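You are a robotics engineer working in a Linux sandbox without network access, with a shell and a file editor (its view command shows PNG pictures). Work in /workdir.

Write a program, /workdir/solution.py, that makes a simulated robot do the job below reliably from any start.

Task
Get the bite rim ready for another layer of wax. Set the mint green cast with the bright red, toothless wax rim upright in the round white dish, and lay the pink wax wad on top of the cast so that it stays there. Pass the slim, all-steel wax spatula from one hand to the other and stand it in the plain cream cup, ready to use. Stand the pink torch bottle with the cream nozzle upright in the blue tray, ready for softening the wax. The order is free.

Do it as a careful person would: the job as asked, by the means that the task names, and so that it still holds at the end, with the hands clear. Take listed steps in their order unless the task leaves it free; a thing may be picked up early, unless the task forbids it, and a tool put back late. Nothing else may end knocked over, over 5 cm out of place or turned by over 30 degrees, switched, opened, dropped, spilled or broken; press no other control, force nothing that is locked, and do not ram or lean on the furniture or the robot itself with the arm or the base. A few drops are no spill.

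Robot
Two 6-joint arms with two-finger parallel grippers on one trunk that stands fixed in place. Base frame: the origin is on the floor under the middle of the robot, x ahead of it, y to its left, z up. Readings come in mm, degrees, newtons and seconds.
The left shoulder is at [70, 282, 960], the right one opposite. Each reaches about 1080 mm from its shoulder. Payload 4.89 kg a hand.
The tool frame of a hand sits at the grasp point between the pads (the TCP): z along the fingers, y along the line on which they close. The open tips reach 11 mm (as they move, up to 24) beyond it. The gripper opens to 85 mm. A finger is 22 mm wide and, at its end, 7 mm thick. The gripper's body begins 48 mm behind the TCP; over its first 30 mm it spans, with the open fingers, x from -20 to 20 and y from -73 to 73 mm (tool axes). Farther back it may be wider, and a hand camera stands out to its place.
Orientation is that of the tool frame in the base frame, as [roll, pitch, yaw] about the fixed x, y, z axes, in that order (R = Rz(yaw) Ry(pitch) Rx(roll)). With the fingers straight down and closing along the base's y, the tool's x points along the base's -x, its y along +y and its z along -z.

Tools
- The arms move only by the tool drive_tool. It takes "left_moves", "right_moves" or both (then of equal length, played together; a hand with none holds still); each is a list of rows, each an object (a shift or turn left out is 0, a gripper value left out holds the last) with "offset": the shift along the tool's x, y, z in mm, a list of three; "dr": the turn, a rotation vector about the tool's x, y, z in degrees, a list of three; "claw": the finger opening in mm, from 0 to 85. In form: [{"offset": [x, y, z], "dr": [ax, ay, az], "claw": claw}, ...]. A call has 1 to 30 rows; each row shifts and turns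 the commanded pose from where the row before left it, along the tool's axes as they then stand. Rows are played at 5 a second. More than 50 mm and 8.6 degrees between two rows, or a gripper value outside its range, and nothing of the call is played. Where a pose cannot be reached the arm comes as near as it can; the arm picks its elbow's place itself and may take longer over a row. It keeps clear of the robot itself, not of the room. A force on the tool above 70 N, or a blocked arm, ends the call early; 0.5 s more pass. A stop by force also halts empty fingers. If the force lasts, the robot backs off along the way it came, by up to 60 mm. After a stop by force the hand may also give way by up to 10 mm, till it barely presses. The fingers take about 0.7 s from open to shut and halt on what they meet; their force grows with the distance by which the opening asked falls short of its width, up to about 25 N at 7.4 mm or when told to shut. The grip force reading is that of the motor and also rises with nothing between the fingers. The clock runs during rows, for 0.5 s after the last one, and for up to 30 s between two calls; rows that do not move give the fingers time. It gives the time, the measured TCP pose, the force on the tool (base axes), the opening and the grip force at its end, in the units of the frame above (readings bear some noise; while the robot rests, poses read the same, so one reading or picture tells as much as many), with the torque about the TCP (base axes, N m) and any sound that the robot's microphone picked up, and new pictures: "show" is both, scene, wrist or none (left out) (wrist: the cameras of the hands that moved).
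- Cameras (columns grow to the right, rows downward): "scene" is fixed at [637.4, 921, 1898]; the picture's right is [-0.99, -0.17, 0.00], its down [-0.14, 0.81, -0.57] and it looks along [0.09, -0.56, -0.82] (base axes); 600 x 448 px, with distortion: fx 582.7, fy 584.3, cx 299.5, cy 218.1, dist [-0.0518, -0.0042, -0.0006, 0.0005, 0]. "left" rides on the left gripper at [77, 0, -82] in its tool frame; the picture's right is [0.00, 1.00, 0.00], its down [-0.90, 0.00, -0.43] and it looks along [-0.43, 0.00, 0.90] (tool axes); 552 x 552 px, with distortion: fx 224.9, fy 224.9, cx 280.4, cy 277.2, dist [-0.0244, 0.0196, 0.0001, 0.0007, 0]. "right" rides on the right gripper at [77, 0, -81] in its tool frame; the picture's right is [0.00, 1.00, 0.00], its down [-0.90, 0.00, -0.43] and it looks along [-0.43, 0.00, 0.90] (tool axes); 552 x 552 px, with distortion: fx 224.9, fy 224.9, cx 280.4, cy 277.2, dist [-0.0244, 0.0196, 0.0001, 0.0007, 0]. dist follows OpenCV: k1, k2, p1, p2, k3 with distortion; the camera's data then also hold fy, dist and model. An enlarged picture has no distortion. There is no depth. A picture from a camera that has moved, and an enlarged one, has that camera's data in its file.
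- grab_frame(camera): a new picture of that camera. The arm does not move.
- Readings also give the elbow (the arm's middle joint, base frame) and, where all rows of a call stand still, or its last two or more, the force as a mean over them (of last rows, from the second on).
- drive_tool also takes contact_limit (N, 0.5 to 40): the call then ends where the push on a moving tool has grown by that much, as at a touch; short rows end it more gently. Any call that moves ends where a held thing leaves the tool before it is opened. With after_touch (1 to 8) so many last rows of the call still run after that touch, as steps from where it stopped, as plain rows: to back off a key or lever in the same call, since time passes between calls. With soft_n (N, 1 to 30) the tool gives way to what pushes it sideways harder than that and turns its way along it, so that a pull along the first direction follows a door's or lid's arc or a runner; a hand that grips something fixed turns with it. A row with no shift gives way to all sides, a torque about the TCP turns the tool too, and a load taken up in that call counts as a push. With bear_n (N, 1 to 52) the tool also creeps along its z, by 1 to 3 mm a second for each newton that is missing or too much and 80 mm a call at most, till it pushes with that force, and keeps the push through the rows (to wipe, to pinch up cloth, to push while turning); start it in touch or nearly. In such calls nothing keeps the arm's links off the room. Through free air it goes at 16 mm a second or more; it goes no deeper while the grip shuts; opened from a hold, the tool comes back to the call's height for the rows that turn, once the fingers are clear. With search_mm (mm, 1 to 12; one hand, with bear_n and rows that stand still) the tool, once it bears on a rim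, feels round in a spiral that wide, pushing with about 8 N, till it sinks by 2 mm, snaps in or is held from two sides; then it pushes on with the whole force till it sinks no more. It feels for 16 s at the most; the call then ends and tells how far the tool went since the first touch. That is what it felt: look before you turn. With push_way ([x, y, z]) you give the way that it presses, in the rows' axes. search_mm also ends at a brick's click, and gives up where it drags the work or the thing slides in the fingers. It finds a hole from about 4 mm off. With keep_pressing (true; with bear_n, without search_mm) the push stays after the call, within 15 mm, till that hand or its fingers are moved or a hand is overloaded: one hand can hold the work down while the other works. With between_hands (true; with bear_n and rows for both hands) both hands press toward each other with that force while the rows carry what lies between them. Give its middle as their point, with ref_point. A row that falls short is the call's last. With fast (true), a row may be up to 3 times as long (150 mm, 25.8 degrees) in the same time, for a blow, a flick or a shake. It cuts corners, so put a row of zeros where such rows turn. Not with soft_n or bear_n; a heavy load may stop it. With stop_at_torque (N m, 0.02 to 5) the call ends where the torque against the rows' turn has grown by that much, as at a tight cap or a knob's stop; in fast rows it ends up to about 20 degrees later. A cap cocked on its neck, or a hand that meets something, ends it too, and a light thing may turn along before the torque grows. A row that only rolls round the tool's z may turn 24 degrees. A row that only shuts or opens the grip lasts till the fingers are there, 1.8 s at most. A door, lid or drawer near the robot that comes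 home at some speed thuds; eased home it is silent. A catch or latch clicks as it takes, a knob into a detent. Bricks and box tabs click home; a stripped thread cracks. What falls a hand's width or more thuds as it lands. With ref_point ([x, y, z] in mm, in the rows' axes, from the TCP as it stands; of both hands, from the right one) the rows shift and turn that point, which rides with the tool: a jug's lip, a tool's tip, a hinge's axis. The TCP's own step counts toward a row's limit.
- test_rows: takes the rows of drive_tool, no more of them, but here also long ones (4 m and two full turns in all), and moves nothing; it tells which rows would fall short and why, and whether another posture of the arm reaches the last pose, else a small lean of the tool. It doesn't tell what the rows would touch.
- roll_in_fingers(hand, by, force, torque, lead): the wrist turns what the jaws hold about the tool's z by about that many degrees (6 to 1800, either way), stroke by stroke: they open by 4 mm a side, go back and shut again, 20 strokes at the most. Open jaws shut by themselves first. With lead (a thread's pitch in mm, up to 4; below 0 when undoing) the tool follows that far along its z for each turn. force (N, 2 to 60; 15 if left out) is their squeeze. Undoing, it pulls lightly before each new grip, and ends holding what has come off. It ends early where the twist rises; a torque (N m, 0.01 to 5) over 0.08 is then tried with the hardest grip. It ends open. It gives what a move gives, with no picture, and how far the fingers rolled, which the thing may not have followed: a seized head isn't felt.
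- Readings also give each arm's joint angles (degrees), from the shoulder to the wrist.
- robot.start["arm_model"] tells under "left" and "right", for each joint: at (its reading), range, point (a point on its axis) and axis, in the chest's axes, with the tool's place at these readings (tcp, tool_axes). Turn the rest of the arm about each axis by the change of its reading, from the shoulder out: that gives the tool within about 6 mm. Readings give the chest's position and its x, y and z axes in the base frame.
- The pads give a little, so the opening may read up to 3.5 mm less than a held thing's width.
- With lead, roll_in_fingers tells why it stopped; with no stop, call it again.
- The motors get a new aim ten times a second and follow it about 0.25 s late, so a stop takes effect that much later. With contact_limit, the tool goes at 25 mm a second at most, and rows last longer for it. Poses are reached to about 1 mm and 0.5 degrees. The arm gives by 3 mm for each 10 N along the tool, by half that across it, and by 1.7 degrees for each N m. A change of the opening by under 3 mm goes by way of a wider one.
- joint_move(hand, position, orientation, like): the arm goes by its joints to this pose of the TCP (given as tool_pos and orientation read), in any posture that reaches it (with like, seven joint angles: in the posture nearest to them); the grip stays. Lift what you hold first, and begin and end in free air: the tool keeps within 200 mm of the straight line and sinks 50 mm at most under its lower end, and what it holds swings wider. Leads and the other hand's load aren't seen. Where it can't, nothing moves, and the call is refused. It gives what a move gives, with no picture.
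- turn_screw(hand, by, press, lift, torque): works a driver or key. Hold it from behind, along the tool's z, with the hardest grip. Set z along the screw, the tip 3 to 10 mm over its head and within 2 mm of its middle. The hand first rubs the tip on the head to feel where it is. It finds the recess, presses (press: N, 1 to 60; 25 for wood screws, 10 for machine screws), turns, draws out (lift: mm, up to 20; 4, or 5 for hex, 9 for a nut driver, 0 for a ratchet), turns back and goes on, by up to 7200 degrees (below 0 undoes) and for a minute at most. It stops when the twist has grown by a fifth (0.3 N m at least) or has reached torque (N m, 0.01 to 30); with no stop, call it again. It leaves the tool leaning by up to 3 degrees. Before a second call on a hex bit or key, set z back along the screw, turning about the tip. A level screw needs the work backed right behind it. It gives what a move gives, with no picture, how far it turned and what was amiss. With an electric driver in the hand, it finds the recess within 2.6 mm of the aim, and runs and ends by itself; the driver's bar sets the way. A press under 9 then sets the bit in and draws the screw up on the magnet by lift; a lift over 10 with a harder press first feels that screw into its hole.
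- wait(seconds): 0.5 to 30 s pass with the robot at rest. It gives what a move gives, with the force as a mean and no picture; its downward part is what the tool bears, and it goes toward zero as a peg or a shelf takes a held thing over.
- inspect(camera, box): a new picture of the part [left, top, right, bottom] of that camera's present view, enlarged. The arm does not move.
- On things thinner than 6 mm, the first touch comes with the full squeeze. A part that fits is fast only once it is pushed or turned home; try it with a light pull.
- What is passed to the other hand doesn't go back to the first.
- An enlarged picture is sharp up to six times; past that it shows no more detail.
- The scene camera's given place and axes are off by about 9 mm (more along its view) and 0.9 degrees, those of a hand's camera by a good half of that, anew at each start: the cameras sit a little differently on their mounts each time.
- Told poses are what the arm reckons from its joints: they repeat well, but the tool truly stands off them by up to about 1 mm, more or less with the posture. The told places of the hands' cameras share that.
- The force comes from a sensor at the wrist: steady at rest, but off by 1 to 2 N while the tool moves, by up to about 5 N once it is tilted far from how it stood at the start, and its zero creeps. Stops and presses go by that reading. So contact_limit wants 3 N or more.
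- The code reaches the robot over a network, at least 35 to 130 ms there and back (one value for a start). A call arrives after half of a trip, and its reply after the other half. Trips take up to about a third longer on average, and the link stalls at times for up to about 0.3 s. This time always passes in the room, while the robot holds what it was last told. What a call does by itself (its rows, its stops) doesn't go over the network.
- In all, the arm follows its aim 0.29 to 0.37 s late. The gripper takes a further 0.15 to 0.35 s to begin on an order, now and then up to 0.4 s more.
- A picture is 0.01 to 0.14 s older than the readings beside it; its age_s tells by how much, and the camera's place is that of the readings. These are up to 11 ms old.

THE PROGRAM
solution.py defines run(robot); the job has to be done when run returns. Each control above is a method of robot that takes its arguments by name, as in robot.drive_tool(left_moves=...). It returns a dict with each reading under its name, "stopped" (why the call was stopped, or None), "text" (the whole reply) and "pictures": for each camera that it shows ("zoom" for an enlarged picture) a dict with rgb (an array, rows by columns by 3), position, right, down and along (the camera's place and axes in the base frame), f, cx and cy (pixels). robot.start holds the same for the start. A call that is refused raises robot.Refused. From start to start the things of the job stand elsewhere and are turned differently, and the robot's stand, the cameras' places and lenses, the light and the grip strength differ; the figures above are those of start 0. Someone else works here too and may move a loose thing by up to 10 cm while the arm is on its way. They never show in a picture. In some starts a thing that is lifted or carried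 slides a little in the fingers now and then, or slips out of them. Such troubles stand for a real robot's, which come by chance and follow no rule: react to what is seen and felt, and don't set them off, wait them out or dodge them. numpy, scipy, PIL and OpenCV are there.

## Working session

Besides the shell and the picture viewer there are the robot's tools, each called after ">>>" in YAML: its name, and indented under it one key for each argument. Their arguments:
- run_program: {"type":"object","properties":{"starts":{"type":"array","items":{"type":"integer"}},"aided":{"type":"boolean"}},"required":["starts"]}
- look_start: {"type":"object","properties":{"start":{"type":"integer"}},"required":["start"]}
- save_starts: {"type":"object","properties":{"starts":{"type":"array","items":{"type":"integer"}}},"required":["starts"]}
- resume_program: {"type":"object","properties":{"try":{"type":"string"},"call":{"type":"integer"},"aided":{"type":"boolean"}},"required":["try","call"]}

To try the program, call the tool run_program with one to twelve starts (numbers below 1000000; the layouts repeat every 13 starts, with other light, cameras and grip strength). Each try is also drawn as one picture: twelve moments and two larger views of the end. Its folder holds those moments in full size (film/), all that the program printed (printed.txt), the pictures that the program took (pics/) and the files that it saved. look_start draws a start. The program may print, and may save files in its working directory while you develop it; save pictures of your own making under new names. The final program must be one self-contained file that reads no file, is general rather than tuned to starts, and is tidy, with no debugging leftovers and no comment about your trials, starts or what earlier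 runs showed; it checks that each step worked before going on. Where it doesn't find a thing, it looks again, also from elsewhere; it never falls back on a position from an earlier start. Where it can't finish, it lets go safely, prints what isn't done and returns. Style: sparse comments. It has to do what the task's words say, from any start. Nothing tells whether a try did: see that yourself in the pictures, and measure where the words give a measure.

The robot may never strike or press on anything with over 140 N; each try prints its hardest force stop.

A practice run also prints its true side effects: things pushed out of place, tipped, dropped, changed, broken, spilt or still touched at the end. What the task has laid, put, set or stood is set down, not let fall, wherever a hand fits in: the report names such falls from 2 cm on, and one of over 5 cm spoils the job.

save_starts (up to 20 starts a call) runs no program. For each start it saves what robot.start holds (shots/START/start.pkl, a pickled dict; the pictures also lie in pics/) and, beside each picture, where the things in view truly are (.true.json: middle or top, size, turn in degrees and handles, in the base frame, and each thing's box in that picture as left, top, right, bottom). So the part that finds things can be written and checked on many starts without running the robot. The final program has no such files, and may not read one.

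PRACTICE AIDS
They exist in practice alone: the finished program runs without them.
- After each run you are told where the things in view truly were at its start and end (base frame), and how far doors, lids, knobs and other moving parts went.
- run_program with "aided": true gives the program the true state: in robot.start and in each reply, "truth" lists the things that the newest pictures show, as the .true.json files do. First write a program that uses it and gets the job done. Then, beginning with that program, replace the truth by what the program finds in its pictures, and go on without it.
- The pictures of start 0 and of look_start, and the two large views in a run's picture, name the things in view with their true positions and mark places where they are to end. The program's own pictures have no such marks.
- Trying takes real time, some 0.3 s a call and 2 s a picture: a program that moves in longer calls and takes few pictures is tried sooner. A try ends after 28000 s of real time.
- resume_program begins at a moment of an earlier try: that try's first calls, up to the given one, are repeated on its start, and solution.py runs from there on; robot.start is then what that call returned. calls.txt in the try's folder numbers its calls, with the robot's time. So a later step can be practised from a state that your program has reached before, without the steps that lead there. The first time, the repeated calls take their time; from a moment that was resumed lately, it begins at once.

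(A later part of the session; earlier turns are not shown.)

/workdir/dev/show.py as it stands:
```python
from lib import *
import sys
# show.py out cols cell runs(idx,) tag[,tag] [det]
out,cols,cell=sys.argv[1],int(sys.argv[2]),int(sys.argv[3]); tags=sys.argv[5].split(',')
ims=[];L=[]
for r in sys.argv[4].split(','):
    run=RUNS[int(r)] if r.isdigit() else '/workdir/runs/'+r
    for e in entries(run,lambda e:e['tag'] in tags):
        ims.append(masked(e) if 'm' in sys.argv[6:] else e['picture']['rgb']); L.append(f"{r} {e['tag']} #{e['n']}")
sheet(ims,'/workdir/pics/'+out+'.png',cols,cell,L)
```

View /workdir/pics/a.png

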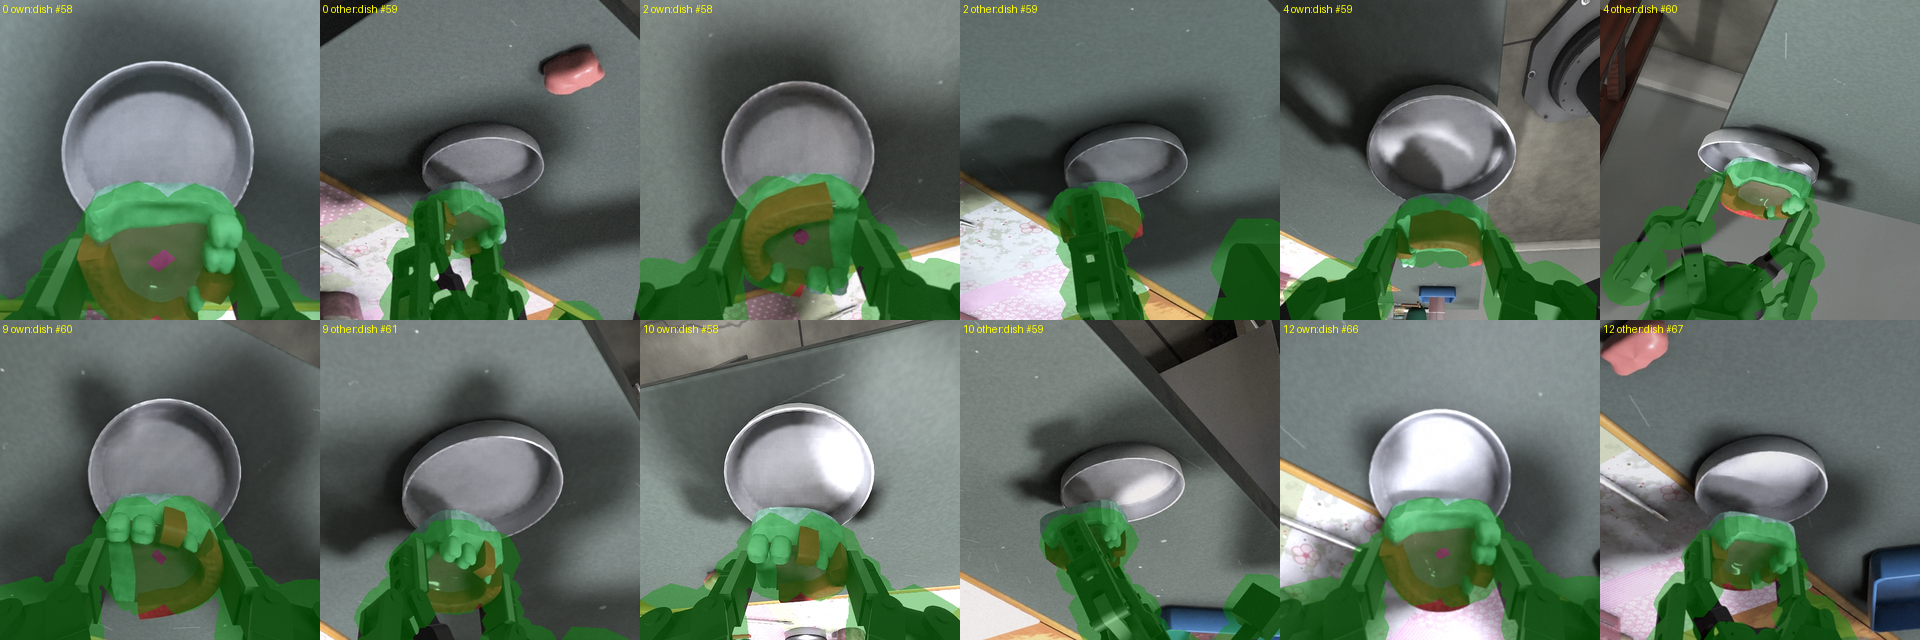

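View /workdir/pics/b.png

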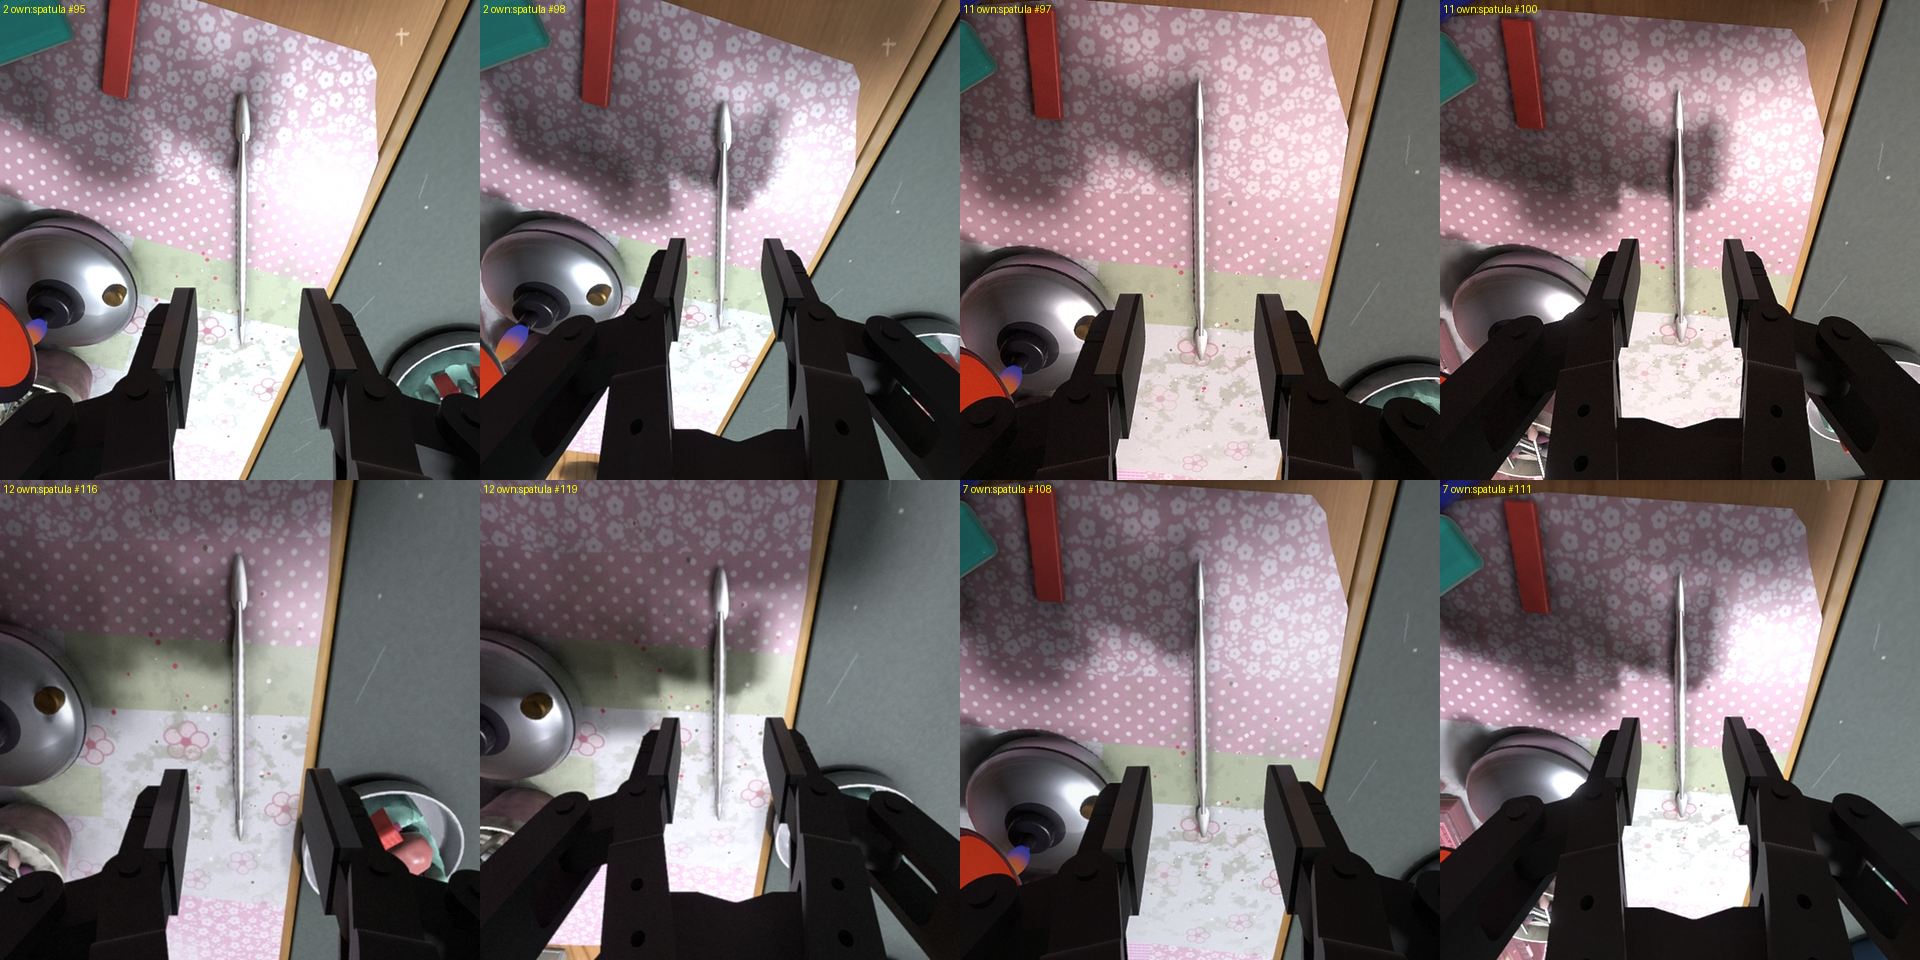

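```bash
cd /workdir/dev; python3 show.py a 8 240 1,5,10 lifted:spatula,offered:spatula,around:spatula,passed:spatula,carried:spatula,down:cup,released:spatula;  python3 show.py b 9 213 4,9,12 lifted:torch,down:tray,released:torch,lifted:cast,down:dish,released:cast,lifted:wad,down:cast,released:wad
```

```text
(no output)
```

View /workdir/pics/a.png

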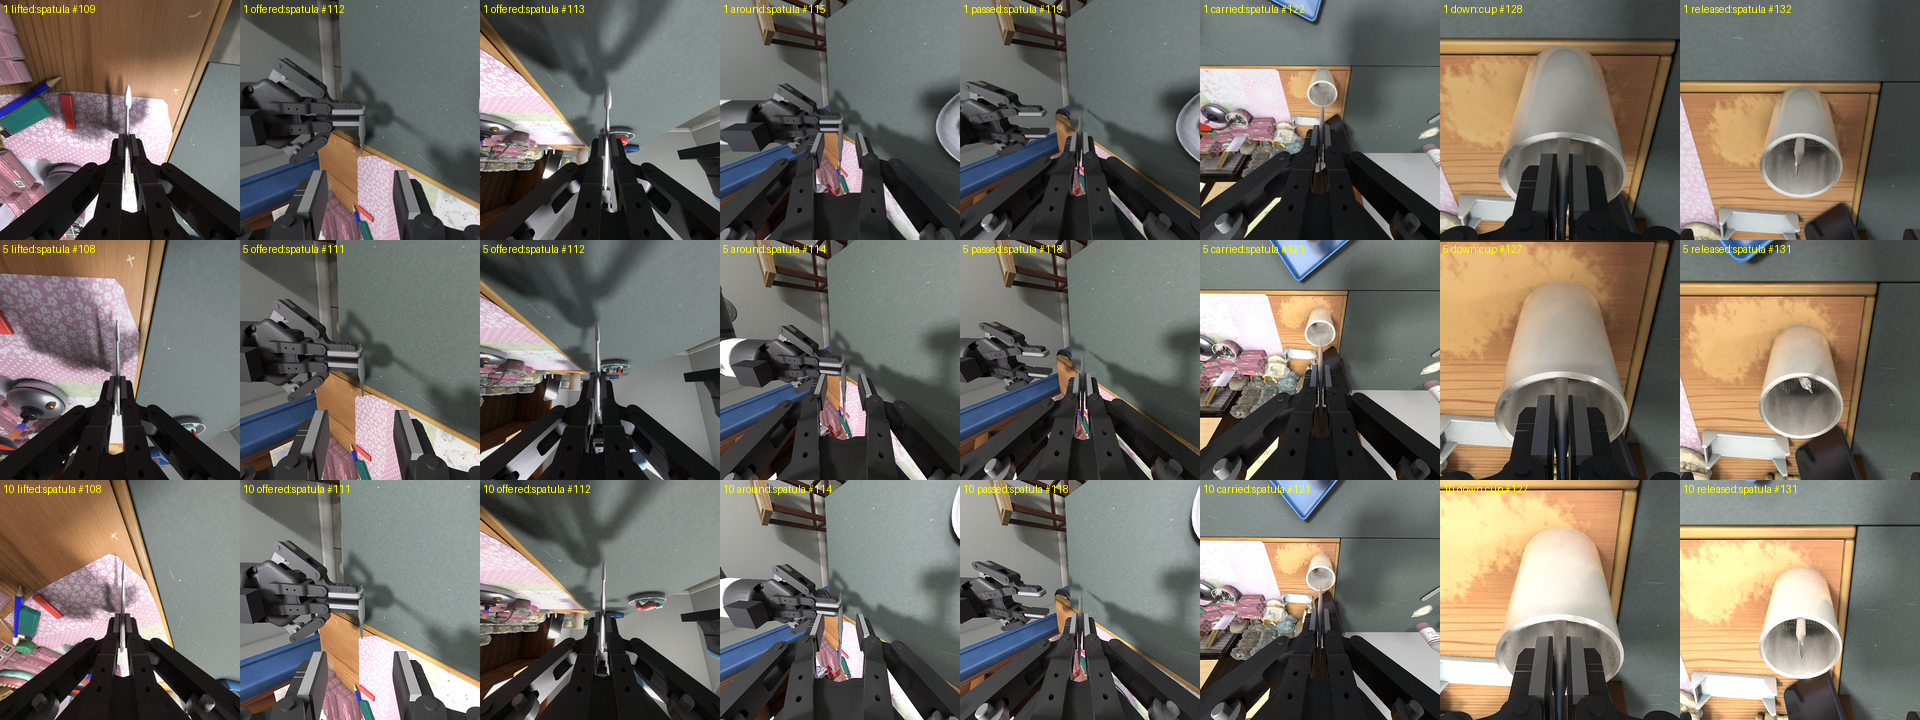

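View /workdir/pics/b.png

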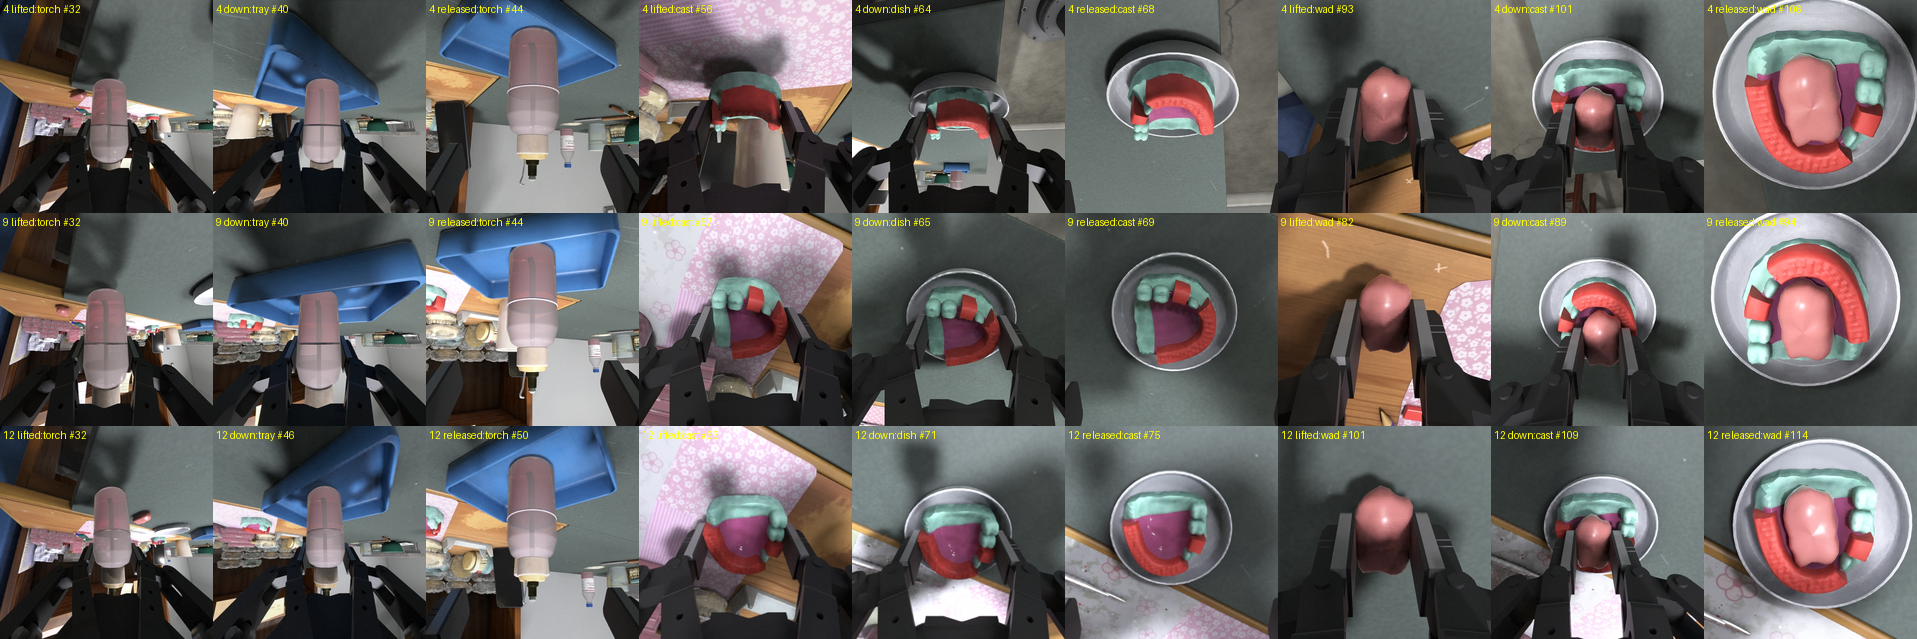

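```bash
cd /workdir; ls; wc -l src/*; cat build.sh; cat src/00_head.py
```

```text
__pycache__
build.sh
dev
pics
runs
shots
solution.py
src
start0
  113 src/00_head.py
  346 src/10_vision.py
  233 src/20_motion.py
   53 src/30_looking.py
  224 src/40_job.py
   83 src/90_dev.py
   89 src/91_rod.py
 1141 total
#!/bin/bash
cd /workdir
if [ "$1" = final ]; then cat src/[0-8]*.py > solution.py; else cat src/[0-8]*.py src/${1:-90_dev}.py > solution.py; fi
python3 -m py_compile solution.py && wc -l solution.py
"""Set out a bite rim for its next layer of wax: cast, wax wad, spatula and torch.

Lengths are in mm and angles in degrees, in the base frame.
A tool pose is [x, y, z, yaw, tilt, lean]; with tilt and lean 0 the fingers point down.
A thing's place is [x, y, z of its foot, yaw].
"""
import itertools
from collections import namedtuple

import cv2
import numpy as np
from scipy import ndimage
from scipy.optimize import least_squares, minimize
from scipy.spatial.distance import cdist
from scipy.spatial.transform import Rotation

TOP = 750.0
DOWN = np.diag([-1.0, 1.0, -1.0])

# Upright prisms: half length, half width, corner radius, height.
SIZE = {
    "cast": (8, 8, 26, 31),
    "wad": (9, 2, 11, 20),
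    "spatula": (80, 0, 3, 6),
    "torch": (0, 0, 26, 149),
    "dish": (0, 0, 47, 16),
    "cup": (0, 0, 34, 95),
    "tray": (72, 47, 8, 30),
}

# What stands at the back of the bench, from the middle of the wooden board's front edge:
# x, y, half depth, half width, corner radius, bottom, top.
FURNITURE = np.array([
    [165, -69, 0, 0, 44, 0, 40],        # spirit lamp
    [172, -55, 0, 20, 22, 0, 95],       # its flame and the spoon above
    [170, 25, 0, 0, 34, 0, 62],         # tin of burs
    [152, -209, 6, 24, 0, 0, 6],        # wax strip
    [200, -215, 45, 45, 0, 0, 14],      # pens and lighter
    [285, 0, 100, 400, 0, 0, 42],       # front row of cases
    [315, 0, 100, 400, 0, 0, 400],      # piles behind them
    [213, 370, 0, 0, 48, 0, 160],       # phone
    [282, 0, 100, 420, 0, 212, 900],    # shelf with its notes
    [285, 400, 100, 20, 0, 0, 900],     # its side walls
    [285, -440, 100, 60, 0, 0, 900],
], float)


class Trouble(Exception):
    """A step did not work; the hands are to be cleared and the step tried afresh."""


def wrap(angle, period=360):
    return (angle + period / 2) % period - period / 2


def heading(yaw):
    yaw = np.radians(yaw)
    return np.stack([np.cos(yaw), np.sin(yaw), np.zeros_like(yaw)], -1)


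def turned(points, yaw):
    return np.asarray(points, float) @ Rotation.from_euler("z", yaw, degrees=True).as_matrix().T


def ramp(x, zero, one):
    return np.clip((x - zero) / (one - zero), 0, 1)


def distance_to_prisms(points, prisms):
    """Signed distance to the nearest of the prisms [x, y, yaw, half x, half y, radius, bottom, top]."""
    nearest = np.full(points.shape[:-1], np.inf)
    for x, y, yaw, half_x, half_y, radius, bottom, top in prisms:
        c, s, _ = heading(yaw)
        dx, dy, z = points[..., 0] - x, points[..., 1] - y, points[..., 2]
        u, v = np.abs(c * dx + s * dy) - half_x, np.abs(c * dy - s * dx) - half_y
        side = np.hypot(np.maximum(u, 0), np.maximum(v, 0)) + np.minimum(np.maximum(u, v), 0) - radius
        rise = np.maximum(z - top, bottom - z)
        gap = np.hypot(np.maximum(side, 0), np.maximum(rise, 0)) + np.minimum(np.maximum(side, rise), 0)
        nearest = np.minimum(nearest, gap)
    return nearest


def furniture(bench):
    return [(bench[0] + x, bench[1] + y, 0, hx, hy, r, TOP + z0 if z0 else 0, TOP + z1)
            for x, y, hx, hy, r, z0, z1 in FURNITURE]


def on_worktop(xy, bench, margin):
    """Whether the points lie on the free part of the table or the board."""
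    x, y = xy[..., 0] - bench[0], xy[..., 1] - bench[1]
    table = (x > margin - 280) & (x < 10) & (y > margin - 280) & (y < 620)
    board = (x > 0) & (y > margin - 400) & (y < 520) & (x < 185)
    foot = np.concatenate([xy[..., :2], np.full(x.shape + (1,), TOP + 2)], -1)
    return (table | board) & (distance_to_prisms(foot, furniture(bench)) > margin)


def tip_reach(opening):
    """How far the finger tips stand beyond the TCP."""
    return np.interp(opening, [0, 20, 40, 60, 85], [24.7, 25, 23.5, 20, 12])


def hand_spheres(opening):
    """The gripper as spheres [x, y, z, radius] in the tool frame; the twelve of the fingers come first."""
    tip, y = tip_reach(opening), opening / 2
    crank_y, crank_z = np.interp(opening, [0, 85], [50, 62]), np.interp(opening, [0, 85], [-66, -88])
    quarter = [(7, y + 4, tip - 4, 4.5), (4, y + 7, tip - 14, 8), (4, y + 7, tip - 28, 8),
               (6, y + 6, tip - 46, 12), (6, y + 20, tip - 52, 15), (6, crank_y, crank_z + 16, 15),
               (6, crank_y, crank_z, 16), (1, 17, -69, 21)]
    paired = [(sx * x, sy * y, z, r) for x, y, z, r in quarter for sx in (1, -1) for sy in (1, -1)]
    body = [(0, 0, z, 42) for z in (-115, -155, -195)] + [(0, 0, -255, 50)]
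    box = [(-42, 0, -95, 20), (-42, 0, -113, 20)]
    camera = [(55, 0, -108, 10), (82, 0, -95, 21)]
    return np.array(paired + body + box + camera, float)
```

```bash
cd /workdir; cat src/10_vision.py
```

```text
# ---------------------------------------------------------------- seeing

class View:
    """An undistorted picture with its camera; fix is the camera's error in place and angle."""

    def __init__(self, picture, fix, blockers=()):
        self.picture = picture
        axes = np.array([picture["right"], picture["down"], picture["along"]], float).T
        self.eye = picture["position"] + axes @ fix[:3]
        self.axes = axes @ Rotation.from_rotvec(fix[3:], degrees=True).as_matrix()
        self.f, self.centre = picture["f"], np.array([picture["cx"], picture["cy"]])
        self.blockers, self.maps = blockers, {}

    def pixel(self, points):
        seen = (np.asarray(points, float) - self.eye) @ self.axes
        return self.centre + self.f * seen[..., :2] / np.maximum(seen[..., 2:], 1.0)

    def point(self, pixels, z):
        rays = np.concatenate([(pixels - self.centre) / self.f, np.ones((len(pixels), 1))], 1) @ self.axes.T
        return self.eye + rays * (z - self.eye[2]) / rays[:, 2:]

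    def map(self, name):
        """Per pixel: a log brightness, or how well it fits a colour (0 to 1); NaN where the robot hides it."""
        if not self.maps:
            log = np.log(cv2.GaussianBlur(self.picture["rgb"].astype(np.float32), (0, 0), 0.8) + 6)
            hidden = np.zeros(log.shape[:2], np.uint8)
            circle = heading(np.arange(0, 360, 30))
            ball = np.concatenate([circle, np.roll(circle, 1, 1), np.roll(circle, 2, 1)])
            for *centre, radius in self.blockers:
                if (centre - self.eye) @ self.axes[:, 2] > radius + 8:
                    outline = self.pixel(centre + ball * (radius + 2))
                    cv2.fillConvexPoly(hidden, cv2.convexHull(np.int32(outline)), 1)
            log[hidden > 0] = np.nan
            self.maps = {"a": log[..., 0] - log[..., 1], "b": log[..., 2] - log[..., 1],
                         "green": log[..., 1].copy(), "pale": log.min(2)}
        if name not in self.maps:
            self.maps[name] = COLOURS[name](self.maps["a"], self.maps["b"]).astype(np.float32)
        return self.maps[name]

    def flat(self, name, grid, offset):
        """The map sampled at the grid's places, shifted by offset (z from the floor)."""
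        frame = np.array([grid.across, grid.along, np.append(grid.corner, 0) + offset - self.eye]) @ self.axes
        lens = np.array([[self.f, 0, self.centre[0]], [0, self.f, self.centre[1]], [0, 0, 1]])
        return cv2.warpPerspective(self.map(name), lens @ frame.T, grid.shape[::-1],
                                   flags=cv2.INTER_LINEAR | cv2.WARP_INVERSE_MAP, borderValue=np.nan)


class Grid:
    """Level places around a centre; the row number grows along yaw."""

    def __init__(self, centre, half, step, yaw=0.0):
        count = np.ceil(np.broadcast_to(half, 2) / step).astype(int)
        self.shape, self.step = tuple(2 * count + 1), step
        self.along, self.across = step * heading(yaw), step * heading(yaw + 90)
        self.corner = centre[:2] - (count[0] * self.along + count[1] * self.across)[:2]

    def place(self, row, column):
        return self.corner + np.multiply.outer(row, self.along[:2]) + np.multiply.outer(column, self.across[:2])

    def places(self):
        return self.place(*np.indices(self.shape))

    def peaks(self, score, count, apart):
        score = np.nan_to_num(score, nan=-9)
        rows, columns = np.nonzero((score == ndimage.maximum_filter(score, int(2 * apart / self.step) | 1))
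                                   & (score > 0))
        found = []
        for i in np.argsort(-score[rows, columns]):
            place = self.place(rows[i], columns[i])
            if all(np.linalg.norm(place - other) > apart for other, _ in found):
                found.append((place, float(score[rows[i], columns[i]])))
            if len(found) == count:
                break
        return found


# a = log(red / green), b = log(blue / green)
COLOURS = {
    "red": lambda a, b: ramp(a, 0.25, 0.5) * ramp(b / np.maximum(a, 0.1), 0.4, 0.25) * ramp(b, -0.3, -0.17),
    "magenta": lambda a, b: ramp(a, 0.18, 0.35) * ramp(b / np.maximum(a, 0.1), 0.22, 0.38),
    "mint": lambda a, b: ramp(a, -0.07, -0.17) * ramp(b, 0.15, 0.05),
    "blue": lambda a, b: ramp(b - a, 0.2, 0.35) * ramp(b, 0.08, 0.16),
    "wax": lambda a, b: (ramp(a, 0.08, 0.22) * ramp(b / np.maximum(a, 0.1), 0.3, 0.15)
                         * ramp(b / np.maximum(a, 0.1), -0.7, -0.35)),
    "rose": lambda a, b: ramp(a, -0.01, 0.07) * ramp(a, 0.6, 0.4) * ramp(b, -0.15, -0.06),
    "cream": lambda a, b: ramp(a, -0.04, 0.0) * ramp(a, 0.3, 0.18) * ramp(b, 0.02, -0.02) * ramp(b, -0.28, -0.17),
    "wood": lambda a, b: ramp(b, -0.1, -0.22) * ramp(a, -0.02, 0.06),
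    "table": lambda a, b: ramp(a, 0.02, -0.03) * ramp(a, -0.26, -0.18) * ramp(np.abs(b + 0.02), 0.16, 0.09),
}


def outline(half_x, half_y, radius):
    ring = heading(np.arange(9, 360, 18))[:, :2]
    return ring * radius + np.sign(ring) * [half_x, half_y]


def slices(colour, polygon, bottom, top, taper=1.0, step=2.5):
    count = int(np.ceil((top - bottom) / step)) + 1
    return [(z, colour, np.array(polygon, float) * k)
            for z, k in zip(np.linspace(bottom, top, count), np.linspace(1, taper, count))]


def mirrored(half):
    return half + [(x, -y) for x, y in reversed(half)]


CAST_BASE = mirrored([(-29.5, 18), (-26, 27), (-18, 30.5), (-2, 31.5), (10, 28.5), (20, 21.5), (27, 10), (29.5, 2)])
CAST_RIM = [(-12, -31), (0, -29.5), (10, -26.5), (20, -20), (27, -11), (29, -2), (28, 6), (23, 15),
            (14, 6), (17, -3), (15, -10), (9, -17), (0, -20), (-13, -22)]

# Level slices (height, colour, outline), to be painted from the bottom up.
MODELS = {name: sorted(parts, key=lambda part: part[0]) for name, parts in {
    "cast": slices("mint", CAST_BASE, 0, 10, 0.98)
    + slices("mint", mirrored([(-29, 18), (-25, 26), (-12, 28), (8, 22), (20, 10)]), 12, 17, 0.97)
    + slices("magenta", [(-13, -25), (-20, 14), (10, 14), (19, 3), (19, -8), (8, -20)], 17.1, 17.1)
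    + slices("red", CAST_RIM, 13, 30.5)
    + slices("red", [(-3, 15), (0, 27), (10, 24), (7, 13)], 14, 30.5)
    + slices("mint", outline(5, 0, 6) + [-15, 20], 18, 28)
    + slices("mint", outline(0, 0, 4) + [11, 14], 18, 28),
    "wad": [(z, "wax", outline(9, 2, 11 - inset)) for z, inset in
            ((0.5, 5), (2, 2.5), (5, 0.8), (8, 0), (12, 0), (15, 0.8), (18, 2.5), (19.5, 5))],
    "tray": slices("blue", outline(70, 45, 8), 0, 30, 1.03, 10),
    "torch": slices("rose", outline(0, 0, 25), 1, 84, step=8) + slices("rose", outline(0, 0, 25), 85, 102, 0.7, 4)
    + slices("cream", outline(0, 0, 14), 104, 118, step=4) + slices("wood", outline(0, 0, 12), 120, 124, 0.8),
}.items()}
SYMMETRY = {"cast": 360, "wad": 180, "tray": 180, "spatula": 180, "torch": 0, "dish": 0, "cup": 0}
RINGS = {"dish": (46, 16), "cup": (31.7, 95)}
SURE = {"cast": 0.45, "wad": 0.55, "tray": 0.6, "torch": 0.4, "dish": 0.5, "cup": 0.5, "spatula": 0.45}


class Painter:
    """Paints a thing's model over a patch of a view and says how well the colours agree."""

    def __init__(self, view, name, place):
        self.view, model = view, MODELS[name]
        self.colours = sorted({colour for _, colour, _ in model})
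        self.points = np.concatenate([np.column_stack([polygon, np.full(len(polygon), z)]) for z, _, polygon in model])
        ends = np.cumsum([len(polygon) for _, _, polygon in model])
        self.parts = [(end - len(polygon), end, self.colours.index(colour) + 1)
                      for end, (_, colour, polygon) in zip(ends, model)]
        radius = np.hypot(self.points[:, 0], self.points[:, 1]).max() + 22
        box = view.pixel(place[:3] + np.array(list(itertools.product(
            (-radius, radius), (-radius, radius), (0, self.points[:, 2].max())))))
        size = view.picture["rgb"].shape[1::-1]
        self.origin, end = np.clip(box.min(0), -100, size), np.clip(box.max(0), 0, np.add(size, 100))
        self.scale = 150 / max(np.sqrt(np.prod(np.maximum(end - self.origin, 1))), 75)
        self.shape = tuple(np.maximum((end - self.origin) * self.scale, 2).astype(int))[::-1]
        shrink = np.array([[self.scale, 0, -self.scale * self.origin[0]], [0, self.scale, -self.scale * self.origin[1]]])
        self.maps = np.array([np.zeros(self.shape, np.float32)] + [
            cv2.warpAffine(view.map(colour), shrink, self.shape[::-1], borderValue=np.nan) for colour in self.colours])
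        self.seen = ~np.isnan(self.maps[1])
        self.gain = np.nan_to_num(2 * self.maps - 1)
        self.gain[0] = 0

    def labels(self, place):
        pixels = (self.view.pixel(turned(self.points, place[3]) + place[:3]) - self.origin) * self.scale
        pixels = np.int32(np.clip(pixels, -2000, 2000) * 16)
        labels = np.zeros(self.shape, np.uint8)
        for start, end, label in self.parts:
            cv2.fillPoly(labels, [pixels[start:end]], label, shift=4)
        return labels

    def agreement(self, place):
        return float(np.take_along_axis(self.gain, self.labels(place)[None], 0).sum())

    def score(self, place):
        labels = self.labels(place)
        inside = labels > 0
        if (inside & self.seen).sum() < 0.5 * inside.sum() + 10:
            return 0.0
        around = (cv2.dilate(labels, np.ones((13, 13))) > 0) & (cv2.dilate(labels, np.ones((5, 5))) == 0) & self.seen
        parts = [((labels == i) & self.seen, self.maps[i]) for i in range(1, len(self.maps))]
        fit = np.average([fits[part].mean() if part.any() else 0 for part, fits in parts],
                         weights=[np.sqrt(part.sum()) for part, _ in parts])
        spill = max(parts, key=lambda pair: pair[0].sum())[1][around].mean() if around.any() else 0
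        return float(fit * (1 - 0.7 * spill))


def settle(cost, start, steps):
    """The nearby minimum of cost; only the entries with a step are changed."""
    free = np.diag(np.array(steps, float))[np.nonzero(steps)]
    simplex = np.vstack([np.zeros(len(free)), np.eye(len(free))])
    for size in (1.0, -0.4):
        start = start + minimize(lambda x: cost(start + x @ free), simplex[0], method="Nelder-Mead", options={
            "initial_simplex": size * simplex, "xatol": 0.04, "fatol": np.inf, "maxfev": 120}).x @ free
    return start


def fit_model(view, name, place):
    painter = Painter(view, name, place)
    if SYMMETRY[name]:
        place = max((np.append(place[:3], yaw) for yaw in np.arange(0, SYMMETRY[name], 15)), key=painter.agreement)
    place = settle(lambda p: -painter.agreement(p), place, [4, 4, 0, 12 if SYMMETRY[name] else 0])
    return place, painter.score(place)


def mean_seen(layers, least=0.5):
    """The mean over the layers that are not hidden; it counts for less where many are."""
    layers = np.array(layers)
    return np.nansum(layers, 0) / np.maximum((~np.isnan(layers)).sum(0), least * len(layers))


def blob_score(view, name, grid, z):
    def ring(colour, radius, height, count=8):
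        return mean_seen([view.flat(colour, grid, radius * way + [0, 0, z + height])
                          for way in heading(np.arange(count) * 360 / count)], 0.7)

    if name == "cast":
        return np.sqrt(ring("red", 20, 26, 16) * ring("mint", 26, 10, 16)) * (0.3 + ring("magenta", 6, 17))
    if name == "wad":
        return (ring("wax", 3, 10, 4) + ring("wax", 9, 10)) / 2 - ring("wax", 29, 10, 12)
    if name == "tray":
        return sum(ring("blue", radius, 15, 16) for radius in (25, 50, 62)) / 3
    body = sum(ring("rose", 20, height) for height in (3, 30, 60, 85)) / 4
    return body * (0.3 + ring("wood", 8, 122) + ring("cream", 10, 111)) * (1.2 - ring("rose", 40, 0, 12))


def ring_score(view, name, grid, z):
    """How clearly a bright rim of the thing's radius shows at the thing's height."""
    radius, height = RINGS[name]
    layers = []
    for way in heading(np.arange(0, 360, 9)):
        inner, rim, outer = (view.flat("pale", grid, (radius + d) * way + [0, 0, z + height]) for d in (-3.5, 0, 3))
        layer = np.clip((rim - outer) / 0.15, -0.5, 1) + 0.1 * np.clip(rim - outer, 0, 1)
        layers.append(layer if name == "dish" else (layer + np.clip((rim - inner) / 0.1, -0.5, 1)) / 2)
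    return mean_seen(layers, 0.45 if name == "dish" else 0.7)


def fit_ring(view, name, place):
    for half, step in ((6, 1.0), (1.5, 0.25)):
        grid = Grid(place, half, step)
        score = ndimage.gaussian_filter(ring_score(view, name, grid, place[2]), 0.5 / step)
        place = np.append(grid.place(*np.unravel_index(score.argmax(), score.shape)), [place[2], 0])
    wall = [turned([RINGS[name][0] * 0.85, 0, h * RINGS[name][1]], yaw) for yaw in range(0, 360, 30) for h in (0.2, 0.5, 0.8)]
    spot = Grid(place, 0, 1.0)
    foreign = mean_seen([sum(view.flat(colour, spot, point + [0, 0, place[2]]) for colour in ("table", "wood", "blue"))
                         for point in wall], 0.1)
    return place, float(score.max() * (1 - foreign[0, 0]))


def line_score(view, grid, z):
    """How clearly a slim rod of the spatula's length lies along the grid's rows."""
    def span(mm):
        return int(mm / grid.step) | 1

    bright = view.flat("green", grid, [0, 0, z + 3])
    hidden = np.isnan(bright)
    bright = cv2.blur(np.nan_to_num(bright, nan=5), (1, span(12)))
    ridge = sum(cv2.morphologyEx(bright, kind, np.ones((1, span(8)))) for kind in (cv2.MORPH_BLACKHAT, cv2.MORPH_TOPHAT))
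    ridge = np.clip(cv2.blur(ridge, (span(4), 1)) / 0.16, 0, 1) * (1 - np.nan_to_num(view.flat("wood", grid, [0, 0, z + 3])))
    ridge[cv2.dilate(np.uint8(hidden), np.ones((span(12), span(8)))) > 0] = 0
    rod, longer = (cv2.blur(ridge, (1, span(length)), borderType=cv2.BORDER_CONSTANT) for length in (163, 215))
    beyond = (215 * longer - 163 * rod) / 52
    flanks = (np.roll(rod, span(9), 1) + np.roll(rod, -span(9), 1)) / 2
    return rod - 0.6 * beyond - 0.6 * flanks


def best_line(view, centre, half, step, yaws, z, allowed):
    best = (None, 0.0)
    for yaw in yaws:
        grid = Grid(centre, np.add(half, (115, 14)), step, yaw)
        for xy, score in grid.peaks(line_score(view, grid, z), 4, 20):
            if score > best[1] and allowed(xy):
                best = np.append(xy, [z, yaw]), score
    return best


def detect(view, name, bench, centre, half, z=TOP):
    """The best place for the thing within half (one or two lengths) of centre, and its score."""
    def allowed(xy):
        return on_worktop(xy, bench, 2 if name in ("spatula", "wad") else 15) & (np.abs(xy - centre[:2]) <= half).all(-1)

    if name == "spatula":
        place, score = best_line(view, centre, np.linalg.norm(np.broadcast_to(half, 2)), 1.5, np.arange(0, 180, 2.0), z, allowed)
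        if place is None:
            return None, 0.0
        return best_line(view, place, (15, 4), 0.5, place[3] + np.arange(-2.5, 2.6, 0.5), z, allowed)
    grid = Grid(centre, half, 2.0 if name in RINGS else 3.0)
    score = (ring_score if name in RINGS else blob_score)(view, name, grid, z)
    peaks = grid.peaks(np.where(allowed(grid.places()), score, 0), 3, 30)
    fit = fit_ring if name in RINGS else fit_model
    fits = [fit(view, name, np.append(xy, [z, 0])) for xy, value in peaks if value > 0.5 * peaks[0][1]]
    return max(fits, key=lambda pair: pair[1], default=(None, 0.0))


def find_bench(views):
    """The middle of the wooden board's front edge, and how well the views bear it out."""
    grid = Grid(np.array([780.0, 0.0]), (260, 300), 3.0)

    def band(colour, xs, ys):
        return mean_seen([view.flat(colour, grid, [x, y, TOP]) for view in views for x in xs for y in ys], 0.3)

    edge = np.arange(-260, 400, 30)
    front = band("wood", [5], edge) * band("table", [-5, -30], edge)
    depth = np.arange(15, 150, 15)
    ends = (band("wood", depth, [394, 380]) * band("table", depth, [406, 420])
            + band("wood", depth, [-394, -380]) * (1 - band("wood", depth, [-406, -420]))) / 2
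    score = ndimage.gaussian_filter(front * (0.2 + ends), 1)
    return grid.place(*np.unravel_index(score.argmax(), score.shape)), float(score.max())


def matching_pixels(first, second, grid):
    """Pairs of pixels that show the same spot of the worktop."""
    patch, shift = 18, 32
    pictures, valid = [], 1
    for view in (first, second):
        flat = view.flat("green", grid, [0, 0, TOP + 1])
        valid = valid & cv2.erode(np.uint8(~np.isnan(flat)), np.ones((2 * patch + 5,) * 2))
        flat = np.nan_to_num(flat, nan=5)
        pictures.append(cv2.GaussianBlur(flat, (0, 0), 1) - cv2.GaussianBlur(flat, (0, 0), 6))
    reach = patch + shift
    mask = np.pad(valid[reach:-reach, reach:-reach], reach)
    corners = cv2.goodFeaturesToTrack(pictures[0], 300, 0.02, 12, mask=mask, blockSize=15)
    pairs = []
    for x, y in [] if corners is None else corners.reshape(-1, 2).astype(int):
        match = cv2.matchTemplate(pictures[1][y - reach:y + reach + 1, x - reach:x + reach + 1],
                                  pictures[0][y - patch:y + patch + 1, x - patch:x + patch + 1], cv2.TM_CCOEFF_NORMED)
        i, j = np.unravel_index(match.argmax(), match.shape)
        if match[i, j] > 0.8 and 0 < min(i, j) and max(i, j) < 2 * shift:
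            di, dj = ((p - q) / (2 * (p + q - 2 * m) - 1e-9) for p, m, q in (match[i - 1:i + 2, j], match[i, j - 1:j + 2]))
            spots = grid.place(y, x), grid.place(y + i + di - shift, x + j + dj - shift)
            pairs.append([view.pixel(np.append(spot, TOP + 1)) for view, spot in zip((first, second), spots)])
    return np.array(pairs).reshape(-1, 2, 2)


def calibrate(views, centre):
    """The camera error that makes its views of the worktop agree, and the fewest agreeing spots of any view."""
    grid = Grid(centre, (130, 210), 0.6)
    fix = np.zeros(6)
    for _ in range(2):
        fixed = [View(view.picture, fix, view.blockers) for view in views]
        pairs = {(i, j): matching_pixels(fixed[i], fixed[j], grid)
                 for i, j in itertools.combinations(range(len(views)), 2)}

        def gaps(x):
            cameras = [View(view.picture, x) for view in views]
            return [(cameras[i].point(pixels[:, 0], TOP + 1) - cameras[j].point(pixels[:, 1], TOP + 1))[:, :2]
                    for (i, j), pixels in pairs.items()]

        for scale in (3, 0.4):
            fix = least_squares(lambda x: np.r_[np.concatenate(gaps(x)).ravel(), x[:3] / 10, x[3:]], fix,
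                                loss="cauchy", f_scale=scale).x
    agree = {pair: (np.linalg.norm(gap, axis=1) < 1).sum() for pair, gap in zip(pairs, gaps(fix))}
    return fix, min(sum(count for pair, count in agree.items() if i in pair) for i in range(len(views)))
```

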